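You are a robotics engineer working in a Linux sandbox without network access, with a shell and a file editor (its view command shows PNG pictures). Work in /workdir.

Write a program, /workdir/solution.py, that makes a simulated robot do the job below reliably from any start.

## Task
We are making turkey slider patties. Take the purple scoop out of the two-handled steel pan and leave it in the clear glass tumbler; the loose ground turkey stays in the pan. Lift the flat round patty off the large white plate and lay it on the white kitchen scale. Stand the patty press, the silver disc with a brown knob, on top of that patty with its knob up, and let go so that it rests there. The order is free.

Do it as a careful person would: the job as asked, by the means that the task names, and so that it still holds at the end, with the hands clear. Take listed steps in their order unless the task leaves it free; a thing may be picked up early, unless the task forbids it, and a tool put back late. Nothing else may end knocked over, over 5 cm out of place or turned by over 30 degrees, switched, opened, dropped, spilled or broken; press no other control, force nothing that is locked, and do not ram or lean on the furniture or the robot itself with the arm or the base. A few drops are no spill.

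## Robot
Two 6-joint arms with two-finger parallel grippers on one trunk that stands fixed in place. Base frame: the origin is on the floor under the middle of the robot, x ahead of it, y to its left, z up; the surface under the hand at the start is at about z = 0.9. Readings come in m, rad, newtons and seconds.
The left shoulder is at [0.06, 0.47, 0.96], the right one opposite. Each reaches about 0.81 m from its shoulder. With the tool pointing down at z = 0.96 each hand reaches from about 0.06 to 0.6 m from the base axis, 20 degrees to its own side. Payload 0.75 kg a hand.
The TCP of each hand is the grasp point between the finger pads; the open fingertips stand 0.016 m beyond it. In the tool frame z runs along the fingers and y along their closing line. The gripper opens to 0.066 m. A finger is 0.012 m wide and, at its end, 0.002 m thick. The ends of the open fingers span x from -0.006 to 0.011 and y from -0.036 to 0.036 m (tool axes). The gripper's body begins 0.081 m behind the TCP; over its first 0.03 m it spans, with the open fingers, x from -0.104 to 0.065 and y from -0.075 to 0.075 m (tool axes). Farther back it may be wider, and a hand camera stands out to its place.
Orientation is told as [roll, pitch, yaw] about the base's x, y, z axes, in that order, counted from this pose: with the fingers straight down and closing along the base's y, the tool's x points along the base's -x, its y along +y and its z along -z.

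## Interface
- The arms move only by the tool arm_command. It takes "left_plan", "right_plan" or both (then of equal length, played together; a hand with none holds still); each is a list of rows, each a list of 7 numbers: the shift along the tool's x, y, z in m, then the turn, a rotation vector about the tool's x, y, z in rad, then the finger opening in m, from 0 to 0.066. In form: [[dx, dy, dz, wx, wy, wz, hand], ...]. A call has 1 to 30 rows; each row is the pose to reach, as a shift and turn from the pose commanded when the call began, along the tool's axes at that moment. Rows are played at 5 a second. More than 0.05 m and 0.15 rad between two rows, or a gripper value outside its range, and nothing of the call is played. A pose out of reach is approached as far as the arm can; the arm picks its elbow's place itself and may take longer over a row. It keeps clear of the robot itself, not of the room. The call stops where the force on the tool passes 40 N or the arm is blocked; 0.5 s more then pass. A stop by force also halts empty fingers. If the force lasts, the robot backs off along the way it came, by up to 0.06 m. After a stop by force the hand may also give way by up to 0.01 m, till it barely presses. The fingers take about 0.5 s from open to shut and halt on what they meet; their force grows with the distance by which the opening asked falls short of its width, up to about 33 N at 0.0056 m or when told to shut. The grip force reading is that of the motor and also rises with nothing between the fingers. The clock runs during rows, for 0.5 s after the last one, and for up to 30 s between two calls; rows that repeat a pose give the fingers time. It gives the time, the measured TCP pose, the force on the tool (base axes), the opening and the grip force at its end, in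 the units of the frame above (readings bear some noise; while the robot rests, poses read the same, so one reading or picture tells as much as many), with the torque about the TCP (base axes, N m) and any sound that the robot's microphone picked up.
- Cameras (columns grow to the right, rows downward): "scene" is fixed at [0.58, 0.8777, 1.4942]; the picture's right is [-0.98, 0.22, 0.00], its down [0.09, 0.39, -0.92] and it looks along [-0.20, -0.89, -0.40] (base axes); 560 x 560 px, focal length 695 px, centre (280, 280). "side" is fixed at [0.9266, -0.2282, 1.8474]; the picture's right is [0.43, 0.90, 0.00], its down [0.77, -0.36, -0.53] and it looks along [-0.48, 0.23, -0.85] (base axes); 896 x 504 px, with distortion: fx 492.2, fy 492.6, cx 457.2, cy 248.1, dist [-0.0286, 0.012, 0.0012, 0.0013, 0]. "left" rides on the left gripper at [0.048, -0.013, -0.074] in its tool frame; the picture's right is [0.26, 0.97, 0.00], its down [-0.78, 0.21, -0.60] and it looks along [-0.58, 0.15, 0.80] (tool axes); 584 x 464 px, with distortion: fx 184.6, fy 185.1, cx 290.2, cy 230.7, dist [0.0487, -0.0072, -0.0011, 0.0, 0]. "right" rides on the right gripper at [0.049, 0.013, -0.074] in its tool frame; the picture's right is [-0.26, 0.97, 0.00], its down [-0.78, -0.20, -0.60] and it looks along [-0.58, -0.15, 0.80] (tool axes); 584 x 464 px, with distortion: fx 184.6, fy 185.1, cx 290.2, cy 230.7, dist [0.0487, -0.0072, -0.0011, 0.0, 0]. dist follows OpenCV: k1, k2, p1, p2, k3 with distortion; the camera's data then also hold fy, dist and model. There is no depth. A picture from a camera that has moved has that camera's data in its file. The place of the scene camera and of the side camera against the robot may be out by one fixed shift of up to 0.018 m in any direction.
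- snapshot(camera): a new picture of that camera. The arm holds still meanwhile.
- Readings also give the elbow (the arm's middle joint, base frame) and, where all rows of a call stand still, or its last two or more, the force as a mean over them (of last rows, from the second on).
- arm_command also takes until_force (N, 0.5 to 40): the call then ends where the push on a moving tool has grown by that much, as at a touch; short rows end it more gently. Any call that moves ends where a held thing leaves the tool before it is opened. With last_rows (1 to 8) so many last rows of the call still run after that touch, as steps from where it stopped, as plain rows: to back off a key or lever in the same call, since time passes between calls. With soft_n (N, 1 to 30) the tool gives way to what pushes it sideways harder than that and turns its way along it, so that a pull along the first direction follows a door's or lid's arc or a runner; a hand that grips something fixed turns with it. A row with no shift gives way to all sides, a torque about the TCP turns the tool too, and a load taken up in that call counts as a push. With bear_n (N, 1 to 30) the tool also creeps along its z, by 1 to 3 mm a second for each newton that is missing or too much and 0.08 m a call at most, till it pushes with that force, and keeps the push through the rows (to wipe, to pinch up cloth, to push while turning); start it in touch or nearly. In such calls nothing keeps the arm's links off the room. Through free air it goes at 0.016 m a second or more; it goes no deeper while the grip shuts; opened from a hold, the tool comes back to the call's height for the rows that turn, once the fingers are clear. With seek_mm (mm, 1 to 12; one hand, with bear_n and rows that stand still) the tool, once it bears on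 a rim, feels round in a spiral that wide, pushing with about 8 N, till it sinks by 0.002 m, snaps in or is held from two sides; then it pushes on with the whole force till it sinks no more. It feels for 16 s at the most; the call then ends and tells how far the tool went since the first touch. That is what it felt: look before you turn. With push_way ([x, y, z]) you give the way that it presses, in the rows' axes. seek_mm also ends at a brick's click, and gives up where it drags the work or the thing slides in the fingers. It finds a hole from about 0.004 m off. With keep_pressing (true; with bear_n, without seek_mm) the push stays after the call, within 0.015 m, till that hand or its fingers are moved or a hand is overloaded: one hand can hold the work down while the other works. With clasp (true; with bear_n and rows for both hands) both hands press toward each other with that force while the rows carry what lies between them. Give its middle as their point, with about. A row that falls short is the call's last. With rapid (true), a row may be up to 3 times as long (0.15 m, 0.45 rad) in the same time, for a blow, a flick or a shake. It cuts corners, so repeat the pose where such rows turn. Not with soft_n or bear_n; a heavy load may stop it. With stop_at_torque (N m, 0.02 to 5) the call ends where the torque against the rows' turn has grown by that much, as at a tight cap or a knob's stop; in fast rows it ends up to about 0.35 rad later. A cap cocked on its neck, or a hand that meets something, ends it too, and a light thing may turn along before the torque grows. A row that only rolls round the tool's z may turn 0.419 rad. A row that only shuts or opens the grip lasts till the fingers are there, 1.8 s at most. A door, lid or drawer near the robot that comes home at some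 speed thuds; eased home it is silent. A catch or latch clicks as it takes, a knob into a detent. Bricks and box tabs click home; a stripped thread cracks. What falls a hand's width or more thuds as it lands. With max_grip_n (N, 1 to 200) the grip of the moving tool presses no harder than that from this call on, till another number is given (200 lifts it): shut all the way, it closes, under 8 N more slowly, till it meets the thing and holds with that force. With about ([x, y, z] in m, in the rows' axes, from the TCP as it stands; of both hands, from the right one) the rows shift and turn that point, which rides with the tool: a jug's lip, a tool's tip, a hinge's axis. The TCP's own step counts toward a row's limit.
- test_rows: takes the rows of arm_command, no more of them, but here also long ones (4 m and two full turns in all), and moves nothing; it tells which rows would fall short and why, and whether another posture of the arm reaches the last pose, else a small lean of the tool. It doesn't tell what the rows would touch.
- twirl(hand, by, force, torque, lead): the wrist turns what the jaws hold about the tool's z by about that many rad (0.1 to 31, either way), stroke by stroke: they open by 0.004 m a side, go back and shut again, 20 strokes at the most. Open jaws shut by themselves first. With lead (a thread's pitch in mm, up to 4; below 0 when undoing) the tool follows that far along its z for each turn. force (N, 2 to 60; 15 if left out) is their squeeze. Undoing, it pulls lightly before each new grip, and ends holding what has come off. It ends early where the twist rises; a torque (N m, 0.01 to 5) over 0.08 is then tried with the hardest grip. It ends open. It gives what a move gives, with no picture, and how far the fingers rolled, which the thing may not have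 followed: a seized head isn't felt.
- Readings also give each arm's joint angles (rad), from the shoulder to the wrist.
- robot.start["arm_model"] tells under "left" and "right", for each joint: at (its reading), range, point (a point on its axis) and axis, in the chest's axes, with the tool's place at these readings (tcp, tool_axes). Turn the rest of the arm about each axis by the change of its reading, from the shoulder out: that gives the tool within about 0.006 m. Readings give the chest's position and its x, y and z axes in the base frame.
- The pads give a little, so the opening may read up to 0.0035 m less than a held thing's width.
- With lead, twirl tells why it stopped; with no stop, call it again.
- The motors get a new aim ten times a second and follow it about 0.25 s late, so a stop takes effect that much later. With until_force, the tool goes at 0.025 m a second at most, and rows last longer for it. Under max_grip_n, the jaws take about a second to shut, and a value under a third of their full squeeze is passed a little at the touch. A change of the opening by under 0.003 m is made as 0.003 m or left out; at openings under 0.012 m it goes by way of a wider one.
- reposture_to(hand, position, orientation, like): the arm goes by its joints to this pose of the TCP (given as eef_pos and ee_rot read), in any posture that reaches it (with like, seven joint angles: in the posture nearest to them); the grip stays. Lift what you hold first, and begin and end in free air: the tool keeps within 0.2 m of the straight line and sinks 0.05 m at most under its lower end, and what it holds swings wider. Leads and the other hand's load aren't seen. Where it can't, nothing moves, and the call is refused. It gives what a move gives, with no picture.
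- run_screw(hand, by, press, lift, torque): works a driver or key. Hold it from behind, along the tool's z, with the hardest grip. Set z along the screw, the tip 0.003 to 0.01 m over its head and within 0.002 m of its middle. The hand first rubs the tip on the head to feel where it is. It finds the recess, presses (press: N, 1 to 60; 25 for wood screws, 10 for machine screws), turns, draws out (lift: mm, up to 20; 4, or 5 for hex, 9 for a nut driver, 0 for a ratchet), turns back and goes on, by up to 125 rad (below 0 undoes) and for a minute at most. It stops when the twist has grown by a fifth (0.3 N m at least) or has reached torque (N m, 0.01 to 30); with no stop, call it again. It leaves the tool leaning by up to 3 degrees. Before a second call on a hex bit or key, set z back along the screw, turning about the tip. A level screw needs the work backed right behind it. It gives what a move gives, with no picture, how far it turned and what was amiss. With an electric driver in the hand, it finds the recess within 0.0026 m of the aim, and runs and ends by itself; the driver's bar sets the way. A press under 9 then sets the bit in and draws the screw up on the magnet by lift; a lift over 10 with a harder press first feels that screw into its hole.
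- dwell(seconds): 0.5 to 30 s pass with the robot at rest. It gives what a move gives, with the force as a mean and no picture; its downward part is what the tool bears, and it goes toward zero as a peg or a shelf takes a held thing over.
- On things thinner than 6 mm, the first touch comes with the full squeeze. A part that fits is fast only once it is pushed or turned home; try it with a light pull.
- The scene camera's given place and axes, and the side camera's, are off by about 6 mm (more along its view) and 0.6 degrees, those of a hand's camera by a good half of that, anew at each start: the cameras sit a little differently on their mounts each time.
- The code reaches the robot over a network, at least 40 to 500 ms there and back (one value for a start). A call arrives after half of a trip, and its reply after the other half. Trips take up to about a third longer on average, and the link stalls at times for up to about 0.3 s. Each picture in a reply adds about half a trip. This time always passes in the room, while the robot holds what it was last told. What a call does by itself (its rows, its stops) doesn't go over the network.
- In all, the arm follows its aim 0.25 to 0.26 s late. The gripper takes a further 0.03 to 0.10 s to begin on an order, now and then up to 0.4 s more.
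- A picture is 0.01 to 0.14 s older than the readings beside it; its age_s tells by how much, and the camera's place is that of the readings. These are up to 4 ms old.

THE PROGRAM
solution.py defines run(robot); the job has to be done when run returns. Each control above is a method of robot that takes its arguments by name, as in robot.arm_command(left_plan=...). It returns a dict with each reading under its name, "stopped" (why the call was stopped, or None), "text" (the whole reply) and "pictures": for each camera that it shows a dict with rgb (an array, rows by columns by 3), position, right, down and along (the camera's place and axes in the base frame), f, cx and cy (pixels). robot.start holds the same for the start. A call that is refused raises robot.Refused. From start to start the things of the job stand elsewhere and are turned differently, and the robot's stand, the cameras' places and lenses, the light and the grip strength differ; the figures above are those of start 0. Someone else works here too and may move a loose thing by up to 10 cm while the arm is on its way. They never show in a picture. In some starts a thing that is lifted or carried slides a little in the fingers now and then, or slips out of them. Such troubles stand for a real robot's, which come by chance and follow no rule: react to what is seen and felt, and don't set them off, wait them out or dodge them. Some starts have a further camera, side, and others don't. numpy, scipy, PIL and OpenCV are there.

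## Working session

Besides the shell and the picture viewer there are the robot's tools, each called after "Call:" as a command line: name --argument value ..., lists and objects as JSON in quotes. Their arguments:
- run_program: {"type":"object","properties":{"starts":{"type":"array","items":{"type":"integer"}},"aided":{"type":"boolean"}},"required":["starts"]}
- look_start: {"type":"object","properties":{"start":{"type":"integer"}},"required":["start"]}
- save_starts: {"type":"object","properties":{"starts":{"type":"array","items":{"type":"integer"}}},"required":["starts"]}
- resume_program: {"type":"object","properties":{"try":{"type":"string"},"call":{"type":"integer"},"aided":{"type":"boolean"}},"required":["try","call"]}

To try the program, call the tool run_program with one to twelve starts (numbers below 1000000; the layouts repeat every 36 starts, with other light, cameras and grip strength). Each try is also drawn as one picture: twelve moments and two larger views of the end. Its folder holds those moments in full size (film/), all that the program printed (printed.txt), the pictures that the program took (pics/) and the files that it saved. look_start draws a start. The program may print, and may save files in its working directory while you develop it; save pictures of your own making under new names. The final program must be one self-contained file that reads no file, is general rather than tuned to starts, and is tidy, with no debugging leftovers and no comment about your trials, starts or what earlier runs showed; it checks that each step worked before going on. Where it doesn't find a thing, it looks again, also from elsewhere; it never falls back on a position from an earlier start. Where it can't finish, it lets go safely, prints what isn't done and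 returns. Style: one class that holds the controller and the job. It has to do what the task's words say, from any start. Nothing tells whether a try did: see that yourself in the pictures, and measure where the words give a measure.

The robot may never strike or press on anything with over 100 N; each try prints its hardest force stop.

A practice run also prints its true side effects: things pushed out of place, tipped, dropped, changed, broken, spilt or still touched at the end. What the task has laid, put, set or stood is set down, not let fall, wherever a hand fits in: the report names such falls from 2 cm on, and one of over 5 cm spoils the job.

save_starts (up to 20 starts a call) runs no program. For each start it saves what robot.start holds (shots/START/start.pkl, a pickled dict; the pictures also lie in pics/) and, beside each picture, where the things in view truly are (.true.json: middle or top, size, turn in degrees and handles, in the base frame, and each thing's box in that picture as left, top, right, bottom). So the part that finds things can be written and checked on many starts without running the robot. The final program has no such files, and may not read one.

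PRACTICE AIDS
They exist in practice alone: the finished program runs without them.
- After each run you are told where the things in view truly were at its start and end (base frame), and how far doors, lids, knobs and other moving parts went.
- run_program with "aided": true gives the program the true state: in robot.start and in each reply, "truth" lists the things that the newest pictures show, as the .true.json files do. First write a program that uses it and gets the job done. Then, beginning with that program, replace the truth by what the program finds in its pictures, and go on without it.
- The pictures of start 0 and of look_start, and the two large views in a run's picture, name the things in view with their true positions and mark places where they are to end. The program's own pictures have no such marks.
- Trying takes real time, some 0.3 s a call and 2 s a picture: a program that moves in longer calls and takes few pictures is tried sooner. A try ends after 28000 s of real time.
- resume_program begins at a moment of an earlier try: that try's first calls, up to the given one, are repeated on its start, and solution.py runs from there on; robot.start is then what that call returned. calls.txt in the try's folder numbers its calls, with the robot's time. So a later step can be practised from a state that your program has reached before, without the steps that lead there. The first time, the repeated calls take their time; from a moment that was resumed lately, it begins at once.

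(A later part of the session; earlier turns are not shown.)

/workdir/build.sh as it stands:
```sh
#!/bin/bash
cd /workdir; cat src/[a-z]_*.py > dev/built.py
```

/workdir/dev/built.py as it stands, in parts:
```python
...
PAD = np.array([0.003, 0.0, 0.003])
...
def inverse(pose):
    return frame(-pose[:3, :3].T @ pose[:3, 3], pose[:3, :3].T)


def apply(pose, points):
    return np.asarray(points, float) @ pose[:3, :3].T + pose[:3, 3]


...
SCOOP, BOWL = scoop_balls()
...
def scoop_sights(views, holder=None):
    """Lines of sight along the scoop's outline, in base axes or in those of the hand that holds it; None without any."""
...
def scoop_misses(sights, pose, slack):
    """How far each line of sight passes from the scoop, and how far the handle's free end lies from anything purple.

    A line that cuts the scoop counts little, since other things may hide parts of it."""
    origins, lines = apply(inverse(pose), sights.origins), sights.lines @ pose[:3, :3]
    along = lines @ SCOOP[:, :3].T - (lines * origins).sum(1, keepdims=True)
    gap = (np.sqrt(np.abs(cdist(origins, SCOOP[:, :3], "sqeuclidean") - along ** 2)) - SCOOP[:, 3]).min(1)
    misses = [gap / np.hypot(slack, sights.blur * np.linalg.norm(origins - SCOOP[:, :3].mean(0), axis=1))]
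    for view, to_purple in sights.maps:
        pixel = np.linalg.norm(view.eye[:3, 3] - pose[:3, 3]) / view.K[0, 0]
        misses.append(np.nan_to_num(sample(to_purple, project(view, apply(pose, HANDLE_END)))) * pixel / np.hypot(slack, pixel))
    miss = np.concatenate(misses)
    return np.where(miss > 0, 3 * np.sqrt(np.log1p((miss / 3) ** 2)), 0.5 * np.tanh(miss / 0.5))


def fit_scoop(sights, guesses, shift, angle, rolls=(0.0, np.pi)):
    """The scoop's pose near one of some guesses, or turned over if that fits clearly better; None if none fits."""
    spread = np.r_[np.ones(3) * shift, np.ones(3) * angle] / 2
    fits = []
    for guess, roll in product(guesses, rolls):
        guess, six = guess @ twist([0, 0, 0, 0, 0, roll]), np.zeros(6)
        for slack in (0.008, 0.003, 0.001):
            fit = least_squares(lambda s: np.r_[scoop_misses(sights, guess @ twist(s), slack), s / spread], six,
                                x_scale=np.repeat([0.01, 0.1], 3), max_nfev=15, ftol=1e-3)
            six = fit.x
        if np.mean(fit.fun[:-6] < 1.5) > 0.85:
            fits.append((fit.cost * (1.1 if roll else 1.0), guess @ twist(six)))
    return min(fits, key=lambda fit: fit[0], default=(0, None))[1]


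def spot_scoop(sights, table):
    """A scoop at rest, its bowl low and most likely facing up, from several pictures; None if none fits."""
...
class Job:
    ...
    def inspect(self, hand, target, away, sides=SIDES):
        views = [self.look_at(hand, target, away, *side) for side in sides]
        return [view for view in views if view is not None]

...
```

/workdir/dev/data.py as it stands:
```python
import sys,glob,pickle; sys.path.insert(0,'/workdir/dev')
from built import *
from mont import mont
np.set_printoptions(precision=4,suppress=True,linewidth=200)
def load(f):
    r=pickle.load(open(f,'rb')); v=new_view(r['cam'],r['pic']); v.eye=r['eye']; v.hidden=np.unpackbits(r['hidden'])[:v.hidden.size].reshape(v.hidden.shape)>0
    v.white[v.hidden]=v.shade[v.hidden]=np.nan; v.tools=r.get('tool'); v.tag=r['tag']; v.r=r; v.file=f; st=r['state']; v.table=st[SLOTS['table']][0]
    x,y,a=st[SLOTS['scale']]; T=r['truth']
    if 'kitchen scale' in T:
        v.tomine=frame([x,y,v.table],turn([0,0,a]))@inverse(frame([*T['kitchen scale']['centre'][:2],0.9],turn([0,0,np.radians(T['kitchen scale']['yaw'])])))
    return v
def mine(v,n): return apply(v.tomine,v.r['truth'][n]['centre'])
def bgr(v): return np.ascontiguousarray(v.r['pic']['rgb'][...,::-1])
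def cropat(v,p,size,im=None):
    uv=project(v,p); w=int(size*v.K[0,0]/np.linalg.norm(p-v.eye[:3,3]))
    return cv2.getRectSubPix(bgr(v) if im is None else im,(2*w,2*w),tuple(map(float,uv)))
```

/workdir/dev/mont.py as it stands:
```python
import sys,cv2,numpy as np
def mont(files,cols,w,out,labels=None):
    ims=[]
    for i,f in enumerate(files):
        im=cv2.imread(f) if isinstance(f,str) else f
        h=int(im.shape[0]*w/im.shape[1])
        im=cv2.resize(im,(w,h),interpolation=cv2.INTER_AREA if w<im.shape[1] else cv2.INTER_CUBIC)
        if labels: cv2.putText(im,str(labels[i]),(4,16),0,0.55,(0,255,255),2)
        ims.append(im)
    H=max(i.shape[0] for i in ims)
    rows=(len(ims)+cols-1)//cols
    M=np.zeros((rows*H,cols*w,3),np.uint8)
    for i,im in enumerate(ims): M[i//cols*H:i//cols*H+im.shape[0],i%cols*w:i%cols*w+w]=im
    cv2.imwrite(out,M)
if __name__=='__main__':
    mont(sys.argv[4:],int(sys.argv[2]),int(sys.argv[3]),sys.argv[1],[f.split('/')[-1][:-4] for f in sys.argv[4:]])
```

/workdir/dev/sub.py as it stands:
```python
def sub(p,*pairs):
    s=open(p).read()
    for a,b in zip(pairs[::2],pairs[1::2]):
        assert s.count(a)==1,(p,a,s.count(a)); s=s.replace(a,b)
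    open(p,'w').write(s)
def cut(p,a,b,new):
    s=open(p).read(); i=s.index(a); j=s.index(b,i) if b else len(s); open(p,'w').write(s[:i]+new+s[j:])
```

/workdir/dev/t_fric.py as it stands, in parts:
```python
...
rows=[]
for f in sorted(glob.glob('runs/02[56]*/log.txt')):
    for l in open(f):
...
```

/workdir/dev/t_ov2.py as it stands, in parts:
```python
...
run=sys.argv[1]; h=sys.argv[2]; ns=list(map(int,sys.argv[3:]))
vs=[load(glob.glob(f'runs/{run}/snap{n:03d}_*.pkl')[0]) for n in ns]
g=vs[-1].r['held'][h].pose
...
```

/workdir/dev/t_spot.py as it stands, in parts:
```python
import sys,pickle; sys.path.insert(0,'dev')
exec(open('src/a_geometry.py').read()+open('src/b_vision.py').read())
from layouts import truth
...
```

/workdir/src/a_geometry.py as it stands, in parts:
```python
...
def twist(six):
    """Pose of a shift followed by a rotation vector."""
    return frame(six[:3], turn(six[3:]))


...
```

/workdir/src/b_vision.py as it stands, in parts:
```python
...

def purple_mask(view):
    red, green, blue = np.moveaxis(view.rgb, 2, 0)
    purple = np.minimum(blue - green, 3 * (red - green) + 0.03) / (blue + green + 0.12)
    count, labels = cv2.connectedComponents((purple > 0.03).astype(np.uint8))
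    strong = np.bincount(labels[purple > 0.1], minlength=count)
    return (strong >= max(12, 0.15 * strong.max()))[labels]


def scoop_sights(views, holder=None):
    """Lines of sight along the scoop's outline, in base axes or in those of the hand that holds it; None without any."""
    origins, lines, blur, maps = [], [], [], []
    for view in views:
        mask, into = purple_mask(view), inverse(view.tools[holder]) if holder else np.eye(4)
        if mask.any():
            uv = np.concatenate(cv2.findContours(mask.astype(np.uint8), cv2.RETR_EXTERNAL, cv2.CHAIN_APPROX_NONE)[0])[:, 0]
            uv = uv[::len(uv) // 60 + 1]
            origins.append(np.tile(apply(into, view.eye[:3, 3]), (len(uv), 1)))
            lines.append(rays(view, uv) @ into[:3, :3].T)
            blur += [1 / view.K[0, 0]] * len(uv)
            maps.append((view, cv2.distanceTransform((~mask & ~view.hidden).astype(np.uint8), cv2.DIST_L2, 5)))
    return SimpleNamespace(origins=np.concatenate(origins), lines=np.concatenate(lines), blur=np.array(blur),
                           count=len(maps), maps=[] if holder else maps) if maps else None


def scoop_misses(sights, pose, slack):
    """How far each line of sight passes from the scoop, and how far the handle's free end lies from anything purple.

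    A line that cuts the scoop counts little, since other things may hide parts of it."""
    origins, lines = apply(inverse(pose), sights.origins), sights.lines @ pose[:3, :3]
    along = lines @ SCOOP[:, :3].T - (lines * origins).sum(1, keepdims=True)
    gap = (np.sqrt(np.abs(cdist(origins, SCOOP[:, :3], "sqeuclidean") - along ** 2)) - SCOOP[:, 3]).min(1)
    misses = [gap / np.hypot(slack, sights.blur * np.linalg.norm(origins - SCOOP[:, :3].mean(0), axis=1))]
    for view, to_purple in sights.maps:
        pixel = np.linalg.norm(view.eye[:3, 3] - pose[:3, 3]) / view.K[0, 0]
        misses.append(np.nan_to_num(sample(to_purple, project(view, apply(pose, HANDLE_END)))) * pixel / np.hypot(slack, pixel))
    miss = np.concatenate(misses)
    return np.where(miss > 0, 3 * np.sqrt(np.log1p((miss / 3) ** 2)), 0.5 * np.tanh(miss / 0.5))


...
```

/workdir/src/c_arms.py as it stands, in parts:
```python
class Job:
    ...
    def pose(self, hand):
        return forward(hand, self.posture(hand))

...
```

View /workdir/pics/a.png

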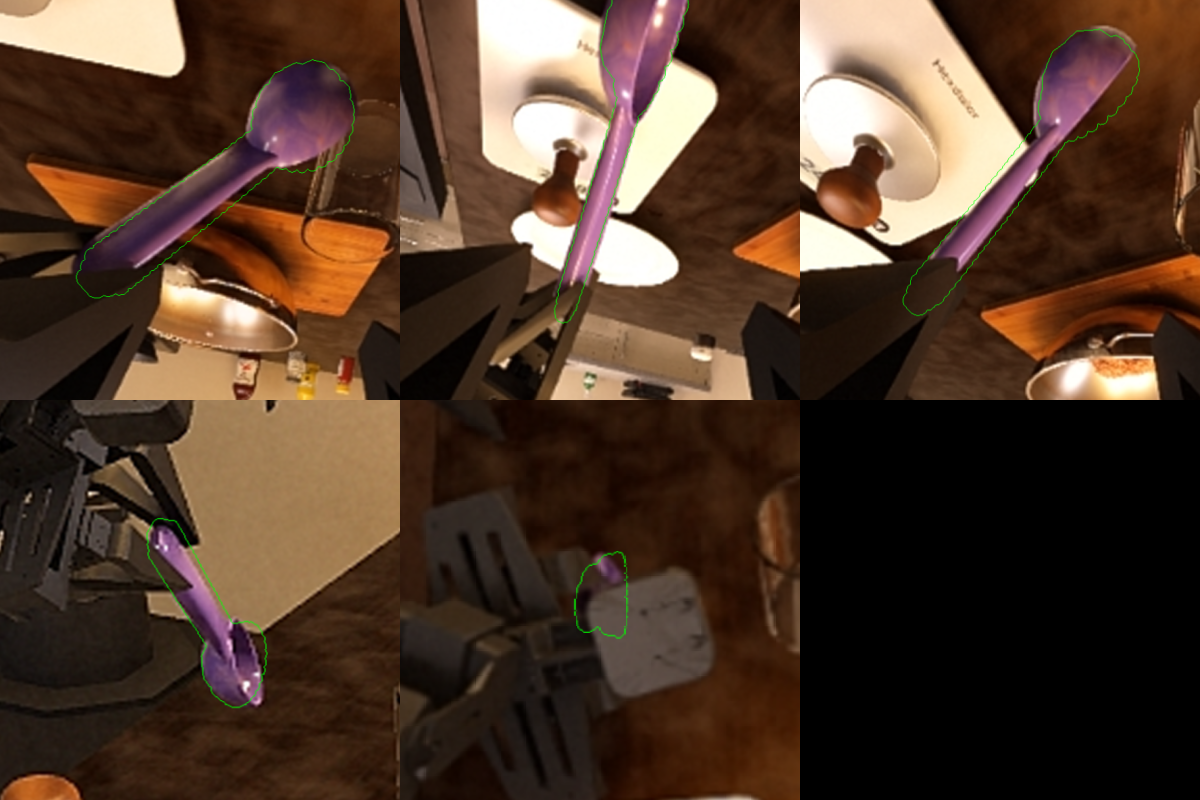

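```bash
cd /workdir; cat > dev/t_inh.py <<'EOF'
from data import *
import built,time
def groups(pat):
    out=[]
    for run in sorted(glob.glob(pat)):
        cur=[]
        for f in sorted(glob.glob(run+'/snap*')):
            r=pickle.load(open(f,'rb')); h=[k for k,l in r.get('held',{}).items() if l.name=='scoop']
            if len(h)==1 and r['cam']!=h[0] and (not cur or cur[-1][1]==h[0] and np.abs(r['q'][h[0]]-cur[-1][2]).max()<0.03): cur.append((f,h[0],r['q'][h[0]],r['cam']))
            else:
                if len(cur)>=3: out.append(cur)
                cur=[(f,h[0],r['q'][h[0]],r['cam'])] if len(h)==1 and r['cam']!=h[0] else []
        if len(cur)>=3: out.append(cur)
    return out
if __name__=='__main__':
    G=[]
    for g in groups('runs/02[2-6]_*'):
        g=g[-5:] if len(g)!=6 else g[:5]
        vs=[load(x[0]) for x in g]; h=g[0][1]; s=scoop_sights(vs,h)
        if s is None: continue
        v=vs[-1]; G.append(dict(name=g[0][0][5:26],s=SimpleNamespace(origins=s.origins,lines=s.lines,blur=s.blur,maps=[],count=s.count),guess=vs[0].r['held'][h].pose,truth=apply(inverse(v.tools[h]),mine(v,'purple portion scoop')),R=v.tools[h][:3,:3],t=v.r['truth']['purple portion scoop'],gap=v.r['read'][h+'_finger_gap']))
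        print(G[-1]['name'],h,[x[3] for x in g],G[-1]['gap'])
    pickle.dump(G,open('/tmp/inh.pkl','wb'))
EOF
python3 dev/t_inh.py
```

```text
024_start12/snap029_l right ['left', 'left', 'left', 'left', 'left'] 0.0258
025_start0/snap041_le right ['left', 'left', 'left', 'scene', 'side'] 0.0122
025_start0/snap049_sc right ['scene', 'side', 'left', 'left', 'left'] 0.0122
025_start0/snap054_le right ['left', 'left', 'left', 'scene', 'side'] 0.0122
026_start1/snap045_le right ['left', 'left', 'left', 'scene', 'side'] 0.0261
026_start27/snap060_l right ['left', 'left', 'left', 'scene', 'side'] 0.0262
026_start5/snap045_le right ['left', 'left', 'left', 'scene', 'side'] 0.0255
026_start5/snap056_le right ['left', 'left', 'left', 'scene', 'side'] 0.0255
026_start5/snap067_le right ['left', 'left', 'left', 'scene', 'side'] 0.0252
026_start6/snap061_le right ['left', 'left', 'left', 'scene', 'side'] 0.0259
026_start6/snap067_ri left ['right', 'right', 'right', 'scene', 'side'] 0.0103
```

```bash
cd /workdir; cat > dev/t_inh2.py <<'EOF'
from data import *
G=pickle.load(open('/tmp/inh.pkl','rb'))
def misses(sights,pose,slack,neg):
    origins, lines = apply(inverse(pose), sights.origins), sights.lines @ pose[:3, :3]
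    along = lines @ SCOOP[:, :3].T - (lines * origins).sum(1, keepdims=True)
    gap = (np.sqrt(np.abs(cdist(origins, SCOOP[:, :3], "sqeuclidean") - along ** 2)) - SCOOP[:, 3]).min(1)
    miss = gap / np.hypot(slack, sights.blur * np.linalg.norm(origins - SCOOP[:, :3].mean(0), axis=1))
    return np.where(miss > 0, 3 * np.sqrt(np.log1p((miss / 3) ** 2)), neg * np.tanh(miss / neg))
def fit(s,guess,neg,rolls,spread=np.r_[np.ones(3)*0.01,np.ones(3)*0.2]):
    fits=[]
    for roll in rolls:
        g,six=guess@twist([0,0,0,0,0,roll]),np.zeros(6)
        for slack in (0.008,0.003,0.001):
            f=least_squares(lambda x:np.r_[misses(s,g@twist(x),slack,neg),x/spread],six,x_scale=np.repeat([0.01,0.1],3),max_nfev=15,ftol=1e-3); six=f.x
        fits.append((f.cost,g@twist(six),np.mean(f.fun[:-6]<1.5)))
    return min(fits,key=lambda f:f[0])
for neg,rolls in ((0.5,(0,np.pi)),(0.5,(0,.5,-.5,np.pi)),(1,(0,np.pi)),(1.5,(0,np.pi)),(1.5,(0,.5,-.5,np.pi)),(2.5,(0,np.pi)),(4,(0,np.pi))):
    print('neg',neg,rolls); E=[]
    for g in G:
        c,S,sh=fit(g['s'],g['guess'],neg,rolls); e=1e3*g['R']@(apply(S,[-0.0065,0,0.082])-g['truth']); E.append(e)
        ax=S[:3,1] if g['gap']>0.018 else S[:3,0]
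        print('  ',g['name'],np.round(e,1),'cost',round(c,1),'share',round(sh,2),'off pads',np.round(np.degrees(np.arccos(abs(ax[1])))),'z.y',np.round(np.degrees(S[1,2])),'y mm',np.round(1e3*apply(S,[-0.001,0,apply(inverse(S),PAD)[2]])[1],1))
    print('  rms',np.sqrt((np.array(E)**2).mean(0)))
EOF
python3 dev/t_inh2.py
```

```text
neg 0.5 (0, 3.141592653589793)
   024_start12/snap029_l [-0.2 -1.   2.3] cost 55.6 share 0.98 off pads 3.0 z.y 2.0 y mm -4.8
   025_start0/snap041_le [-0.8  1.2  1.5] cost 68.2 share 0.94 off pads 4.0 z.y 3.0 y mm -2.6
   025_start0/snap049_sc [1.2 1.  2.8] cost 48.4 share 0.98 off pads 1.0 z.y 1.0 y mm -0.9
   025_start0/snap054_le [-1.   1.9  2.7] cost 65.7 share 0.94 off pads 2.0 z.y 2.0 y mm -2.4
   026_start1/snap045_le [0.3 0.7 3.2] cost 53.9 share 0.97 off pads 6.0 z.y -0.0 y mm 2.1
   026_start27/snap060_l [-0.6  1.   3.7] cost 111.1 share 0.88 off pads 5.0 z.y -0.0 y mm -1.5
   026_start5/snap045_le [-1.2 -0.9 -0.5] cost 53.8 share 0.96 off pads 12.0 z.y -2.0 y mm -2.0
   026_start5/snap056_le [-1.5  4.9  5.2] cost 37.8 share 0.98 off pads 17.0 z.y -4.0 y mm 8.0
   026_start5/snap067_le [-0.9  5.9  6.8] cost 42.6 share 0.98 off pads 23.0 z.y -4.0 y mm 8.2
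   026_start6/snap061_le [-1.5  1.   3.1] cost 63.8 share 0.96 off pads 1.0 z.y 1.0 y mm -1.1
   026_start6/snap067_ri [2.5 2.7 2.3] cost 32.3 share 1.0 off pads 17.0 z.y 0.0 y mm 0.6
  rms [1.2324 2.6313 3.5075]
neg 0.5 (0, 0.5, -0.5, 3.141592653589793)
   024_start12/snap029_l [-0.2 -1.   2.3] cost 55.6 share 0.98 off pads 3.0 z.y 2.0 y mm -4.8
   025_start0/snap041_le [-0.8  1.2  1.5] cost 68.2 share 0.94 off pads 4.0 z.y 3.0 y mm -2.6
   025_start0/snap049_sc [1.2 1.  2.8] cost 48.4 share 0.98 off pads 1.0 z.y 1.0 y mm -0.9
   025_start0/snap054_le [-1.   1.9  2.7] cost 65.7 share 0.94 off pads 2.0 z.y 2.0 y mm -2.4
   026_start1/snap045_le [0.3 0.7 3.2] cost 53.9 share 0.97 off pads 6.0 z.y -0.0 y mm 2.1
   026_start27/snap060_l [-0.6  1.   3.7] cost 111.1 share 0.88 off pads 5.0 z.y -0.0 y mm -1.5
   026_start5/snap045_le [-1.2 -0.9 -0.5] cost 53.8 share 0.96 off pads 12.0 z.y -2.0 y mm -2.0
   026_start5/snap056_le [-1.5  4.9  5.2] cost 37.8 share 0.98 off pads 17.0 z.y -4.0 y mm 8.0
   026_start5/snap067_le [-1.6  8.9  6.3] cost 40.4 share 0.99 off pads 43.0 z.y -6.0 y mm 10.5
   026_start6/snap061_le [-1.2  0.3  2.1] cost 54.2 share 0.97 off pads 14.0 z.y 1.0 y mm -0.8
   026_start6/snap067_ri [2.6 2.6 2.1] cost 31.5 share 1.0 off pads 19.0 z.y 0.0 y mm 0.6
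  rms [1.2924 3.2853 3.3365]
neg 1 (0, 3.141592653589793)
   024_start12/snap029_l [-0.2 -1.   2.3] cost 76.1 share 0.98 off pads 3.0 z.y 2.0 y mm -4.9
   025_start0/snap041_le [-0.9  1.   1.3] cost 87.0 share 0.94 off pads 3.0 z.y 3.0 y mm -2.7
   025_start0/snap049_sc [1.2 0.9 2.9] cost 75.7 share 0.98 off pads 1.0 z.y 1.0 y mm -0.8
   025_start0/snap054_le [-0.8  1.7  2.2] cost 84.0 share 0.94 off pads 2.0 z.y 2.0 y mm -2.5
   026_start1/snap045_le [0.1 0.4 3.1] cost 74.5 share 0.97 off pads 3.0 z.y -0.0 y mm 2.1
   026_start27/snap060_l [-0.7  0.9  3.6] cost 123.6 share 0.88 off pads 3.0 z.y -0.0 y mm -1.5
   026_start5/snap045_le [-1.2  0.1  1.5] cost 65.9 share 0.98 off pads 10.0 z.y -2.0 y mm -2.0
   026_start5/snap056_le [-1.2  4.1  4.9] cost 75.1 share 0.97 off pads 13.0 z.y -4.0 y mm 7.5
   026_start5/snap067_le [-0.7  5.9  7.1] cost 85.7 share 0.98 off pads 20.0 z.y -4.0 y mm 9.2
   026_start6/snap061_le [-1.6  1.1  3.2] cost 87.4 share 0.96 off pads 2.0 z.y 1.0 y mm -1.1
   026_start6/snap067_ri [1.9 1.5 2.9] cost 72.0 share 0.98 off pads 7.0 z.y 0.0 y mm 0.7
  rms [1.0855 2.363  3.5478]
neg 1.5 (0, 3.141592653589793)
   024_start12/snap029_l [-0.2 -1.1  2.2] cost 94.9 share 0.98 off pads 4.0 z.y 2.0 y mm -5.0
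   025_start0/snap041_le [-0.9  0.8  1.2] cost 101.8 share 0.95 off pads 3.0 z.y 3.0 y mm -2.8
   025_start0/snap049_sc [1.  0.7 2.9] cost 101.1 share 0.98 off pads 2.0 z.y 1.0 y mm -0.8
   025_start0/snap054_le [-0.8  1.7  2. ] cost 97.8 share 0.94 off pads 2.0 z.y 2.0 y mm -2.6
   026_start1/snap045_le [0.  0.3 3.1] cost 90.8 share 0.98 off pads 2.0 z.y -0.0 y mm 2.1
   026_start27/snap060_l [-0.7  0.8  3.5] cost 134.0 share 0.87 off pads 3.0 z.y -0.0 y mm -1.5
   026_start5/snap045_le [-1.2  0.1  1.5] cost 73.7 share 0.98 off pads 10.0 z.y -2.0 y mm -2.0
   026_start5/snap056_le [-0.4  1.7  4. ] cost 110.9 share 0.93 off pads 4.0 z.y -4.0 y mm 5.6
   026_start5/snap067_le [-0.5  5.4  6.7] cost 130.0 share 0.98 off pads 19.0 z.y -5.0 y mm 8.9
   026_start6/snap061_le [-1.7  1.1  3.3] cost 108.8 share 0.95 off pads 3.0 z.y 1.0 y mm -1.2
   026_start6/snap067_ri [1.9 1.7 3.2] cost 106.2 share 0.99 off pads 4.0 z.y 0.0 y mm 0.7
  rms [1.0136 1.9615 3.3734]
neg 1.5 (0, 0.5, -0.5, 3.141592653589793)
   024_start12/snap029_l [-0.2 -1.1  2.2] cost 94.9 share 0.98 off pads 4.0 z.y 2.0 y mm -5.0
   025_start0/snap041_le [-0.9  0.8  1.2] cost 101.8 share 0.95 off pads 3.0 z.y 3.0 y mm -2.8
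   025_start0/snap049_sc [1.  0.7 2.9] cost 101.1 share 0.98 off pads 2.0 z.y 1.0 y mm -0.8
   025_start0/snap054_le [-0.8  1.7  2. ] cost 97.8 share 0.94 off pads 2.0 z.y 2.0 y mm -2.6
   026_start1/snap045_le [0.  0.3 3.1] cost 90.8 share 0.98 off pads 2.0 z.y -0.0 y mm 2.1
   026_start27/snap060_l [-0.7  0.8  3.5] cost 134.0 share 0.87 off pads 3.0 z.y -0.0 y mm -1.5
   026_start5/snap045_le [-1.2  0.1  1.5] cost 73.7 share 0.98 off pads 10.0 z.y -2.0 y mm -2.0
   026_start5/snap056_le [-0.   0.6  3. ] cost 80.4 share 0.97 off pads 11.0 z.y -3.0 y mm 4.8
   026_start5/snap067_le [0.7 0.7 3.8] cost 91.3 share 0.98 off pads 12.0 z.y -3.0 y mm 4.2
   026_start6/snap061_le [-1.7  1.1  3.3] cost 108.8 share 0.95 off pads 3.0 z.y 1.0 y mm -1.2
   026_start6/snap067_ri [1.9 1.7 3.2] cost 106.2 share 0.99 off pads 4.0 z.y 0.0 y mm 0.7
  rms [1.0186 0.9981 2.8203]
neg 2.5 (0, 3.141592653589793)
   024_start12/snap029_l [-0.1 -1.1  2.2] cost 120.0 share 0.98 off pads 4.0 z.y 2.0 y mm -5.3
   025_start0/snap041_le [-1.   0.7  1.2] cost 118.2 share 0.95 off pads 3.0 z.y 3.0 y mm -2.9
   025_start0/snap049_sc [0.9 0.6 2.8] cost 135.3 share 0.98 off pads 3.0 z.y 1.0 y mm -0.7
   025_start0/snap054_le [-0.8  1.8  1.9] cost 112.8 share 0.94 off pads 2.0 z.y 2.0 y mm -2.6
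   026_start1/snap045_le [-0.1  0.3  3.1] cost 111.7 share 0.97 off pads 2.0 z.y -0.0 y mm 2.1
   026_start27/snap060_l [-0.8  0.7  3.4] cost 147.5 share 0.86 off pads 2.0 z.y -0.0 y mm -1.5
   026_start5/snap045_le [-1.2  0.   1.6] cost 83.4 share 0.98 off pads 10.0 z.y -2.0 y mm -1.9
   026_start5/snap056_le [-0.1  0.2  3.8] cost 102.6 share 0.96 off pads 11.0 z.y -3.0 y mm 5.2
   026_start5/snap067_le [0.8 0.2 4.3] cost 132.1 share 0.98 off pads 12.0 z.y -3.0 y mm 4.2
   026_start6/snap061_le [-1.8  1.1  3.3] cost 140.4 share 0.95 off pads 3.0 z.y 1.0 y mm -1.2
   026_start6/snap067_ri [1.9 1.5 3.1] cost 153.7 share 0.98 off pads 2.0 z.y 0.0 y mm 0.9
  rms [1.055  0.9333 2.9344]
neg 4 (0, 3.141592653589793)
   024_start12/snap029_l [-0.  -1.2  2.4] cost 137.3 share 0.98 off pads 4.0 z.y 2.0 y mm -5.4
   025_start0/snap041_le [-1.   0.7  1.1] cost 127.5 share 0.95 off pads 3.0 z.y 3.0 y mm -2.9
   025_start0/snap049_sc [0.8 0.6 2.8] cost 160.6 share 0.97 off pads 4.0 z.y 1.0 y mm -0.7
   025_start0/snap054_le [-0.9  1.8  1.8] cost 121.1 share 0.94 off pads 3.0 z.y 2.0 y mm -2.6
   026_start1/snap045_le [-0.1  0.3  3.1] cost 125.6 share 0.97 off pads 1.0 z.y -0.0 y mm 2.2
   026_start27/snap060_l [-0.8  0.8  3.4] cost 156.9 share 0.87 off pads 1.0 z.y -0.0 y mm -1.7
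   026_start5/snap045_le [-1.3 -0.1  1.6] cost 89.8 share 0.98 off pads 10.0 z.y -2.0 y mm -1.7
   026_start5/snap056_le [ 0.3 -0.1  3.3] cost 114.8 share 0.97 off pads 11.0 z.y -3.0 y mm 4.1
   026_start5/snap067_le [0.8 0.  4.6] cost 165.7 share 0.98 off pads 11.0 z.y -3.0 y mm 4.2
   026_start6/snap061_le [-1.7  1.   3.3] cost 171.4 share 0.95 off pads 4.0 z.y 1.0 y mm -1.3
   026_start6/snap067_ri [1.9 1.8 2.7] cost 193.8 share 0.98 off pads 1.0 z.y 0.0 y mm 0.7
  rms [1.0544 0.9907 2.8994]
```

```bash
cd /workdir; cat > dev/t_rest.py <<'EOF'
from data import *
import built,time,re,os
G=[]
if not os.path.exists('/tmp/rest.pkl'):
  for run in sorted(glob.glob('runs/02[3-6]_*')):
    if not os.path.exists(run+'/log.txt'): continue
    last=-1
    for l in open(run+'/log.txt'):
        m=re.match(r'\s+look (\d+)',l)
        if m: last=int(m[1])
        m=re.match(r'\s+spot scoop n=(\d+)',l)
        if m and sum(g['run']==run for g in G)<6:
            fs=[glob.glob(f'{run}/snap{n:03d}_*')[0] for n in range(last-int(m[1])+1,last+1)]
            G.append(dict(run=run,fs=fs))
  pickle.dump(G,open('/tmp/rest.pkl','wb'))
G=pickle.load(open('/tmp/rest.pkl','rb'))
import inspect
src=inspect.getsource(built.scoop_misses); src2=inspect.getsource(built.fit_scoop).replace('> 0.85','> 0.3').replace('fits.append((fit.cost * (1.1 if roll else 1.0), guess @ twist(six)))','fits.append((fit.cost * (1.1 if roll else 1.0), guess @ twist(six),np.mean(fit.fun[:-6] < 1.5)))').replace('default=(0, None))[1]','default=(0, None,0))[1:]')
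exec(src2,built.__dict__)
for g in G:
    vs=[load(f) for f in g['fs']]; s=scoop_sights(vs); v=vs[-1]; line=f"{g['fs'][0][5:24]} n={len(vs)}"
    if s is None: print(line,'none'); continue
    for neg in (0.5,1.5,2.5):
        exec(src.replace('0.5 * np.tanh(miss / 0.5)',f'{neg} * np.tanh(miss / {neg})'),built.__dict__)
        S,sh=built.spot_scoop(s,v.table)
        line+=' | '+('None' if S is None else f"{np.round(1e3*(apply(S,[-0.0065,0,0.082])-mine(v,'purple portion scoop')),1)} xz{S[2,0]:.2f} yz{S[2,1]:.2f} sh{sh:.2f}")
    print(re.sub(' +',' ',line),v.r['truth']['purple portion scoop']['tilt'],flush=True)
EOF
python3 dev/t_rest.py
```

```text
025_start0/snap001_ n=16 | [ 0.2 -1.1 7.2] xz0.59 yz-0.19 sh0.96 | [ 1.7 -0.6 6.2] xz0.61 yz-0.16 sh0.95 | [ 2.1 -0.7 6.5] xz0.61 yz-0.16 sh0.95 54
025_start0/snap035_ n=5 | [ 1.9 -1.7 3.5] xz0.61 yz-0.03 sh1.00 | [ 2.8 -1.1 2. ] xz0.61 yz-0.04 sh0.99 | [ 3. -0.6 1.7] xz0.61 yz-0.03 sh0.99 54
025_start0/snap092_ n=5 | [0.1 2.7 3.8] xz-0.59 yz0.08 sh0.95 | [-0.4 1.2 3.2] xz-0.52 yz0.20 sh0.98 | [-0.8 1.1 3.5] xz-0.52 yz0.21 sh0.98 119
026_start1/snap001_ n=16 | [2.2 1.5 3.8] xz0.62 yz0.02 sh0.98 | [2.3 1.8 1.1] xz0.60 yz-0.08 sh0.97 | [2.6 1.6 0.7] xz0.60 yz-0.08 sh0.97 54
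026_start1/snap039_ n=5 | [ 1.4 -0.5 5.6] xz0.63 yz-0.05 sh0.99 | [ 1. -1.1 3.6] xz0.61 yz-0.03 sh0.99 | [ 1.9 -0.7 4.3] xz0.62 yz-0.03 sh0.99 54
026_start1/snap055_ n=5 | [ 1.7 -0.1 3.7] xz0.57 yz0.14 sh0.99 | [ 1.4 -0. 3.5] xz0.57 yz0.12 sh0.99 | [ 1.3 -0. 3.6] xz0.57 yz0.12 sh0.99 54
026_start27/snap001 n=16 | [1.4 2.9 5.1] xz0.59 yz-0.19 sh0.99 | [1.4 0.5 3.3] xz0.59 yz-0.11 sh0.99 | [1.5 0.3 2.9] xz0.59 yz-0.11 sh0.98 54
026_start27/snap043 n=5 | [ 0.3 -0.5 3.4] xz0.57 yz-0.16 sh1.00 | [ 0.7 -0.9 2.3] xz0.57 yz-0.14 sh1.00 | [ 0.7 -0.4 1.7] xz0.57 yz-0.14 sh1.00 54
026_start27/snap054 n=5 | [ 0.1 -1.7 3.6] xz0.64 yz0.03 sh0.99 | [ 0.8 -1.6 2.9] xz0.64 yz0.05 sh1.00 | [ 1.2 -1.5 2. ] xz0.64 yz0.05 sh1.00 50
026_start27/snap070 n=5 | [-1.3 -0.2 4. ] xz0.58 yz-0.06 sh0.97 | [-1.1 -0.4 4. ] xz0.59 yz-0.04 sh0.96 | [-1.1 -0.4 4. ] xz0.59 yz-0.04 sh0.96 54
026_start27/snap096 n=5 | [-1.6 -0.4 4.2] xz0.59 yz-0.06 sh0.95 | [-1.6 -0.4 4.1] xz0.59 yz-0.04 sh0.95 | [-1.4 -0.6 4.1] xz0.59 yz-0.03 sh0.94 54
026_start27/snap132 n=5 | [-1.4 -0.1 4. ] xz0.58 yz-0.07 sh0.95 | [-1.2 -0.4 4. ] xz0.59 yz-0.04 sh0.95 | [-1.1 -0.4 4. ] xz0.59 yz-0.03 sh0.94 54
026_start5/snap001_ n=16 | [ 4. -6.3 4.8] xz0.56 yz-0.26 sh0.94 | [ 5.3 -7.1 4.2] xz0.58 yz-0.19 sh0.93 | [ 5.7 -7.2 3.9] xz0.58 yz-0.18 sh0.93 54
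026_start5/snap039_ n=5 | [-0.5 4.9 4.4] xz0.61 yz-0.21 sh1.00 | [ 3.7 -2.4 2.2] xz0.61 yz0.04 sh1.00 | [ 3.4 -1.4 0.6] xz0.60 yz0.02 sh1.00 54
026_start5/snap081_ n=5 | [ 9.8 -4.1 0.1] xz0.92 yz-0.37 sh0.65 | [10.3 -4.3 0.2] xz0.92 yz-0.38 sh0.65 | [15. -4.7 0.8] xz0.92 yz-0.37 sh0.63 177
026_start5/snap086_ n=8 | [ 3.3 1.7 -11.4] xz0.98 yz0.19 sh0.74 | [ 3.4 1.5 -11.5] xz0.98 yz0.18 sh0.76 | [ 3.6 1.4 -11.6] xz0.98 yz0.18 sh0.76 177
026_start5/snap094_ n=10 | [ 3.5 9. -1.2] xz0.93 yz-0.23 sh0.49 | [ 3.2 9.9 -0.8] xz0.93 yz-0.23 sh0.48 | [ 3.3 10.3 -0.9] xz0.93 yz-0.23 sh0.47 177
026_start5/snap109_ n=5 | [10.3 -4.5 0.9] xz0.93 yz-0.34 sh0.63 | [11.5 -4.9 1.4] xz0.92 yz-0.35 sh0.64 | [17.5 -6. 5.1] xz0.94 yz-0.29 sh0.59 177
026_start6/snap001_ n=16 | [ 3.9 -6.2 6.3] xz0.62 yz-0.25 sh0.88 | [ 3.9 -6.3 5.3] xz0.60 yz-0.25 sh0.88 | [ 4. -5.9 5. ] xz0.60 yz-0.27 sh0.88 54
026_start6/snap044_ n=5 | [ 0.8 -0.2 4.7] xz0.60 yz-0.03 sh1.00 | [ 2.5 -0.2 2.6] xz0.60 yz-0.01 sh0.99 | [ 2.4 -0.4 2.3] xz0.60 yz-0.01 sh0.99 54
026_start6/snap055_ n=5 | [ 1.7 -0.8 3.1] xz0.64 yz-0.04 sh1.00 | [ 1.7 -0.9 2.6] xz0.63 yz-0.04 sh1.00 | [ 2.2 -1. 2.5] xz0.64 yz-0.03 sh1.00 51
```

```bash
cd /workdir; cat > dev/t_m.py <<'EOF'
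from data import *
run=sys.argv[1]; ims=[]
for n in sys.argv[2:]:
    v=load(glob.glob(f'runs/{run}/snap{int(n):03d}_*.pkl')[0]); im=bgr(v).copy(); cs=cv2.findContours(purple_mask(v).astype(np.uint8),cv2.RETR_EXTERNAL,cv2.CHAIN_APPROX_NONE)[0]; cv2.drawContours(im,cs,-1,(255,255,0),1)
    ims.append(cropat(v,mine(v,'purple portion scoop'),0.16,im))
mont(ims,4,400,'pics/a.png')
EOF
python3 dev/t_m.py 026_start5 81 82 83 84 85 86 87 88 89 90 91 94
```

```text
(no output)
```

View /workdir/pics/a.png

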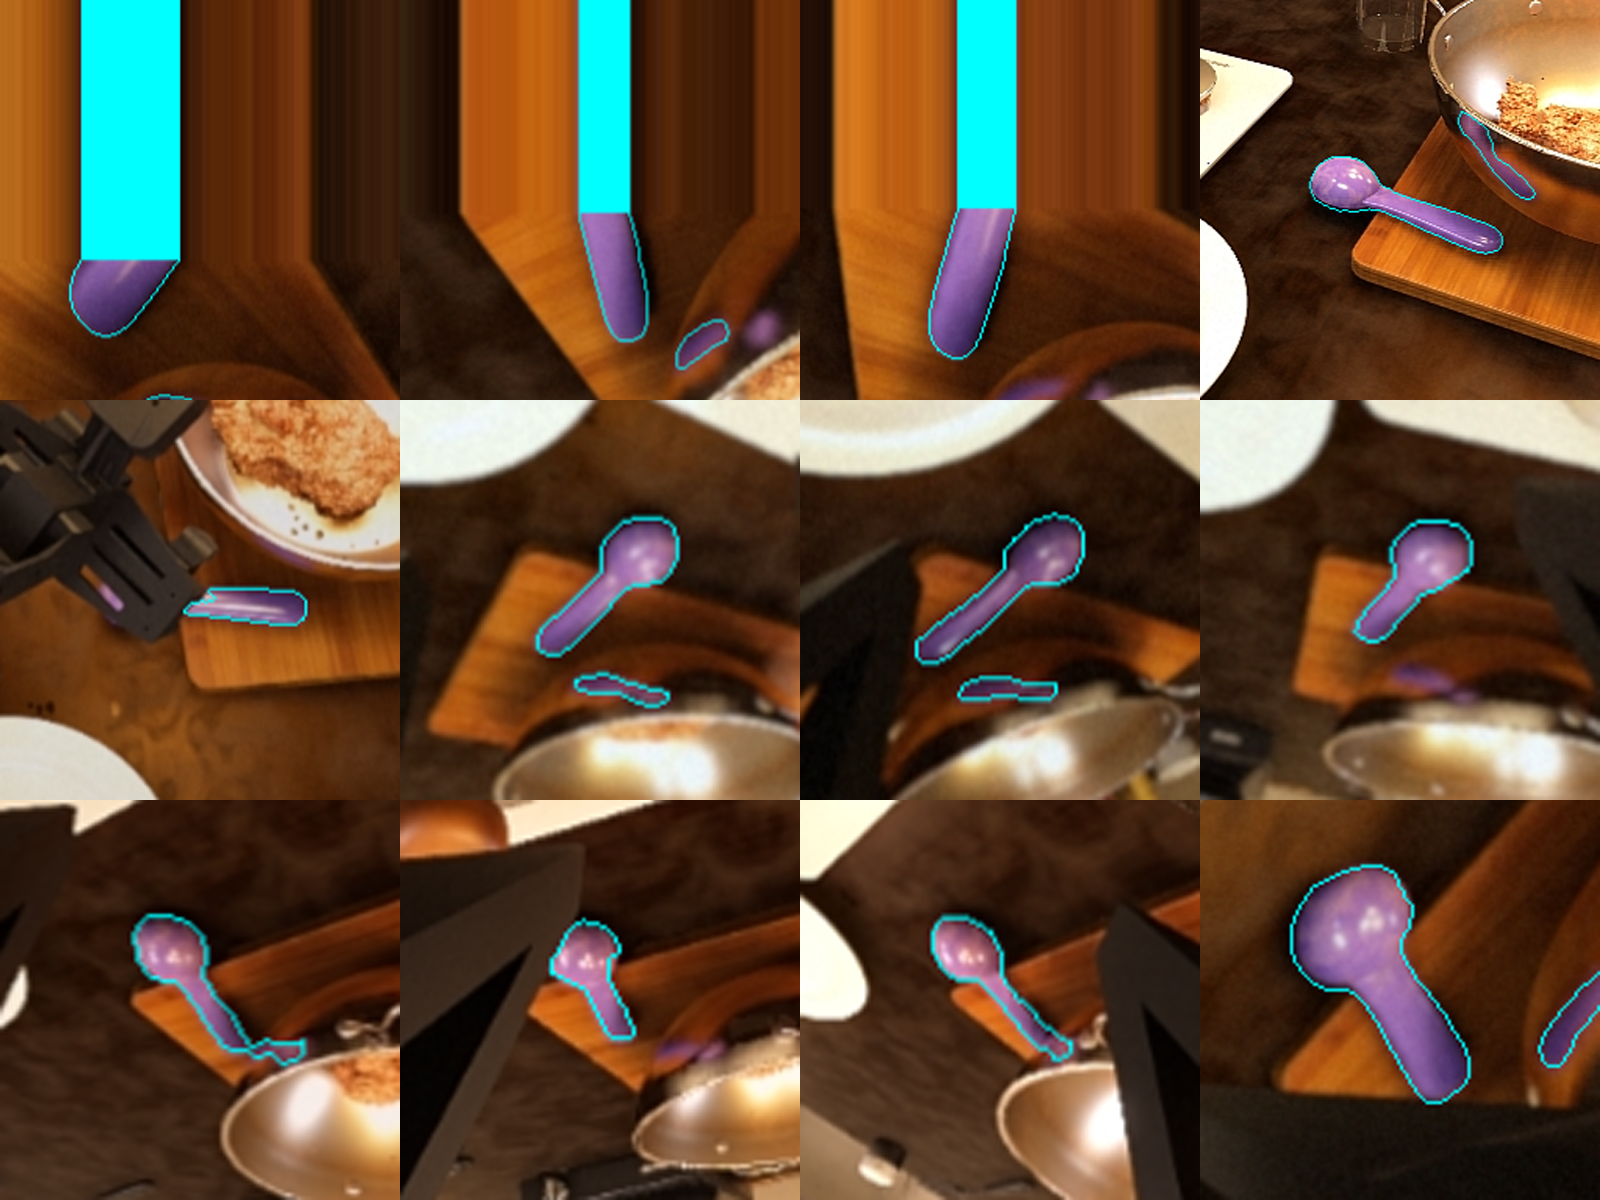

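```bash
cd /workdir; cat > /tmp/e2.py <<'EOF'
import sys; sys.path.insert(0,'dev')
from sub import *
cut('src/b_vision.py','def purple_mask','def scoop_sights','''def purple_mask(view):
    """The purple patches of a picture, without the faint ones that steel mirrors."""
    red, green, blue = np.moveaxis(view.rgb, 2, 0)
    purple = np.minimum(blue - green, 3 * (red - green) + 0.03) / (blue + green + 0.12)
    count, labels = cv2.connectedComponents((purple > 0.03).astype(np.uint8))
    strong = np.bincount(labels[purple > 0.1], (blue - green)[purple > 0.1], count)
    return (strong >= max(1.0, 0.3 * strong.max()))[labels]


''')
sub('src/b_vision.py','''        if mask.any():
            uv = np.concatenate(cv2.findContours(mask.astype(np.uint8), cv2.RETR_EXTERNAL, cv2.CHAIN_APPROX_NONE)[0])[:, 0]
            uv = uv[::len(uv) // 60 + 1]
''','''        outlines = cv2.findContours(mask.astype(np.uint8), cv2.RETR_EXTERNAL, cv2.CHAIN_APPROX_NONE)[0]
        uv = np.concatenate([np.zeros((0, 1, 2), int), *outlines])[:, 0]
        uv = uv[((uv > 0) & (uv[:, ::-1] < np.subtract(mask.shape, 1))).all(1) & ~view.hidden[uv[:, 1], uv[:, 0]]]
        if len(uv) > 10:
            uv = uv[::len(uv) // 60 + 1]
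''','0.5 * np.tanh(miss / 0.5)','2.5 * np.tanh(miss / 2.5)','A line that cuts the scoop counts little, since','A line that cuts deep into the scoop counts no more, since','> 0.85:','> 0.7:')
EOF
python3 /tmp/e2.py; ./build.sh; sed -i "s/replace('> 0.85'/replace('> 0.7:','> 0.3:').replace('> 0.85'/; s/for neg in (0.5,1.5,2.5)/for neg in (2.5,)/" dev/t_rest.py; python3 dev/t_rest.py; python3 dev/t_inh.py >/dev/null; sed -i 's/^for neg,rolls in .*/for neg,rolls in ((2.5,(0,np.pi)),):/' dev/t_inh2.py; python3 dev/t_inh2.py
```

```text
025_start0/snap001_ n=16 | [ 2.1 -0.6 6.4] xz0.61 yz-0.15 sh0.95 54
025_start0/snap035_ n=5 | [ 3. -0.6 1.7] xz0.61 yz-0.03 sh0.99 54
025_start0/snap092_ n=5 | [-0.8 1.1 3.5] xz-0.52 yz0.21 sh0.98 119
026_start1/snap001_ n=16 | [2.5 1.6 0.7] xz0.59 yz-0.08 sh0.97 54
026_start1/snap039_ n=5 | [ 1.9 -0.7 4.3] xz0.62 yz-0.03 sh0.99 54
026_start1/snap055_ n=5 | [ 1.4 -0.1 3.6] xz0.57 yz0.12 sh0.99 54
026_start27/snap001 n=16 | [1.5 0.3 2.9] xz0.59 yz-0.11 sh0.98 54
026_start27/snap043 n=5 | [ 0.7 -0.4 1.7] xz0.57 yz-0.14 sh1.00 54
026_start27/snap054 n=5 | [ 1.1 -1.7 2. ] xz0.63 yz0.05 sh1.00 50
026_start27/snap070 n=5 | [-1.1 -0.4 4. ] xz0.59 yz-0.04 sh0.96 54
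026_start27/snap096 n=5 | [-1.4 -0.6 4.1] xz0.59 yz-0.03 sh0.94 54
026_start27/snap132 n=5 | [-1.1 -0.4 4. ] xz0.59 yz-0.03 sh0.94 54
026_start5/snap001_ n=16 | [ 5.5 -7.3 4.1] xz0.58 yz-0.18 sh0.93 54
026_start5/snap039_ n=5 | [ 3.4 -1.4 0.6] xz0.60 yz0.02 sh1.00 54
026_start5/snap081_ n=5 | [ 2.5 0.5 -11.5] xz0.99 yz0.13 sh0.97 177
026_start5/snap086_ n=8 | [ 1.7 -0.1 -1.2] xz-0.99 yz-0.14 sh0.91 177
026_start5/snap094_ n=10 | [ 1.7 -0.2 -1.1] xz-0.99 yz-0.14 sh0.94 177
026_start5/snap109_ n=5 | [ 2.5 0.1 -11.2] xz0.99 yz0.13 sh0.97 177
026_start6/snap001_ n=16 | [ 4.1 -5.9 5. ] xz0.60 yz-0.27 sh0.88 54
026_start6/snap044_ n=5 | [ 2.4 -0.4 2.3] xz0.60 yz-0.01 sh0.99 54
026_start6/snap055_ n=5 | [ 2.2 -1. 2.5] xz0.64 yz-0.03 sh1.00 51
neg 2.5 (0, 3.141592653589793)
   024_start12/snap029_l [-0.1 -1.2  2.3] cost 108.1 share 0.98 off pads 4.0 z.y 2.0 y mm -5.5
   025_start0/snap041_le [-1.   0.7  1.2] cost 119.6 share 0.95 off pads 3.0 z.y 3.0 y mm -2.9
   025_start0/snap049_sc [1.2 0.9 2.6] cost 120.9 share 0.98 off pads 1.0 z.y 1.0 y mm -0.3
   025_start0/snap054_le [-0.9  1.8  1.9] cost 112.5 share 0.94 off pads 3.0 z.y 2.0 y mm -2.6
   026_start1/snap045_le [0.3 0.5 2.8] cost 94.5 share 0.97 off pads 0.0 z.y 0.0 y mm 1.1
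   026_start27/snap060_l [-0.7  0.7  3.5] cost 146.2 share 0.86 off pads 2.0 z.y -0.0 y mm -1.5
   026_start5/snap045_le [-1.2  0.2  1.5] cost 85.6 share 0.97 off pads 10.0 z.y -2.0 y mm -2.0
   026_start5/snap056_le [-0.2  0.8  3.5] cost 95.3 share 0.97 off pads 11.0 z.y -4.0 y mm 5.9
   026_start5/snap067_le [0.8 0.6 3.9] cost 124.8 share 0.98 off pads 11.0 z.y -3.0 y mm 4.1
   026_start6/snap061_le [-0.9  1.4  2.7] cost 141.7 share 0.96 off pads 3.0 z.y 2.0 y mm -1.7
   026_start6/snap067_ri [1.9 1.5 3.1] cost 153.7 share 0.98 off pads 2.0 z.y 0.0 y mm 0.9
  rms [0.9804 1.0506 2.746 ]
```

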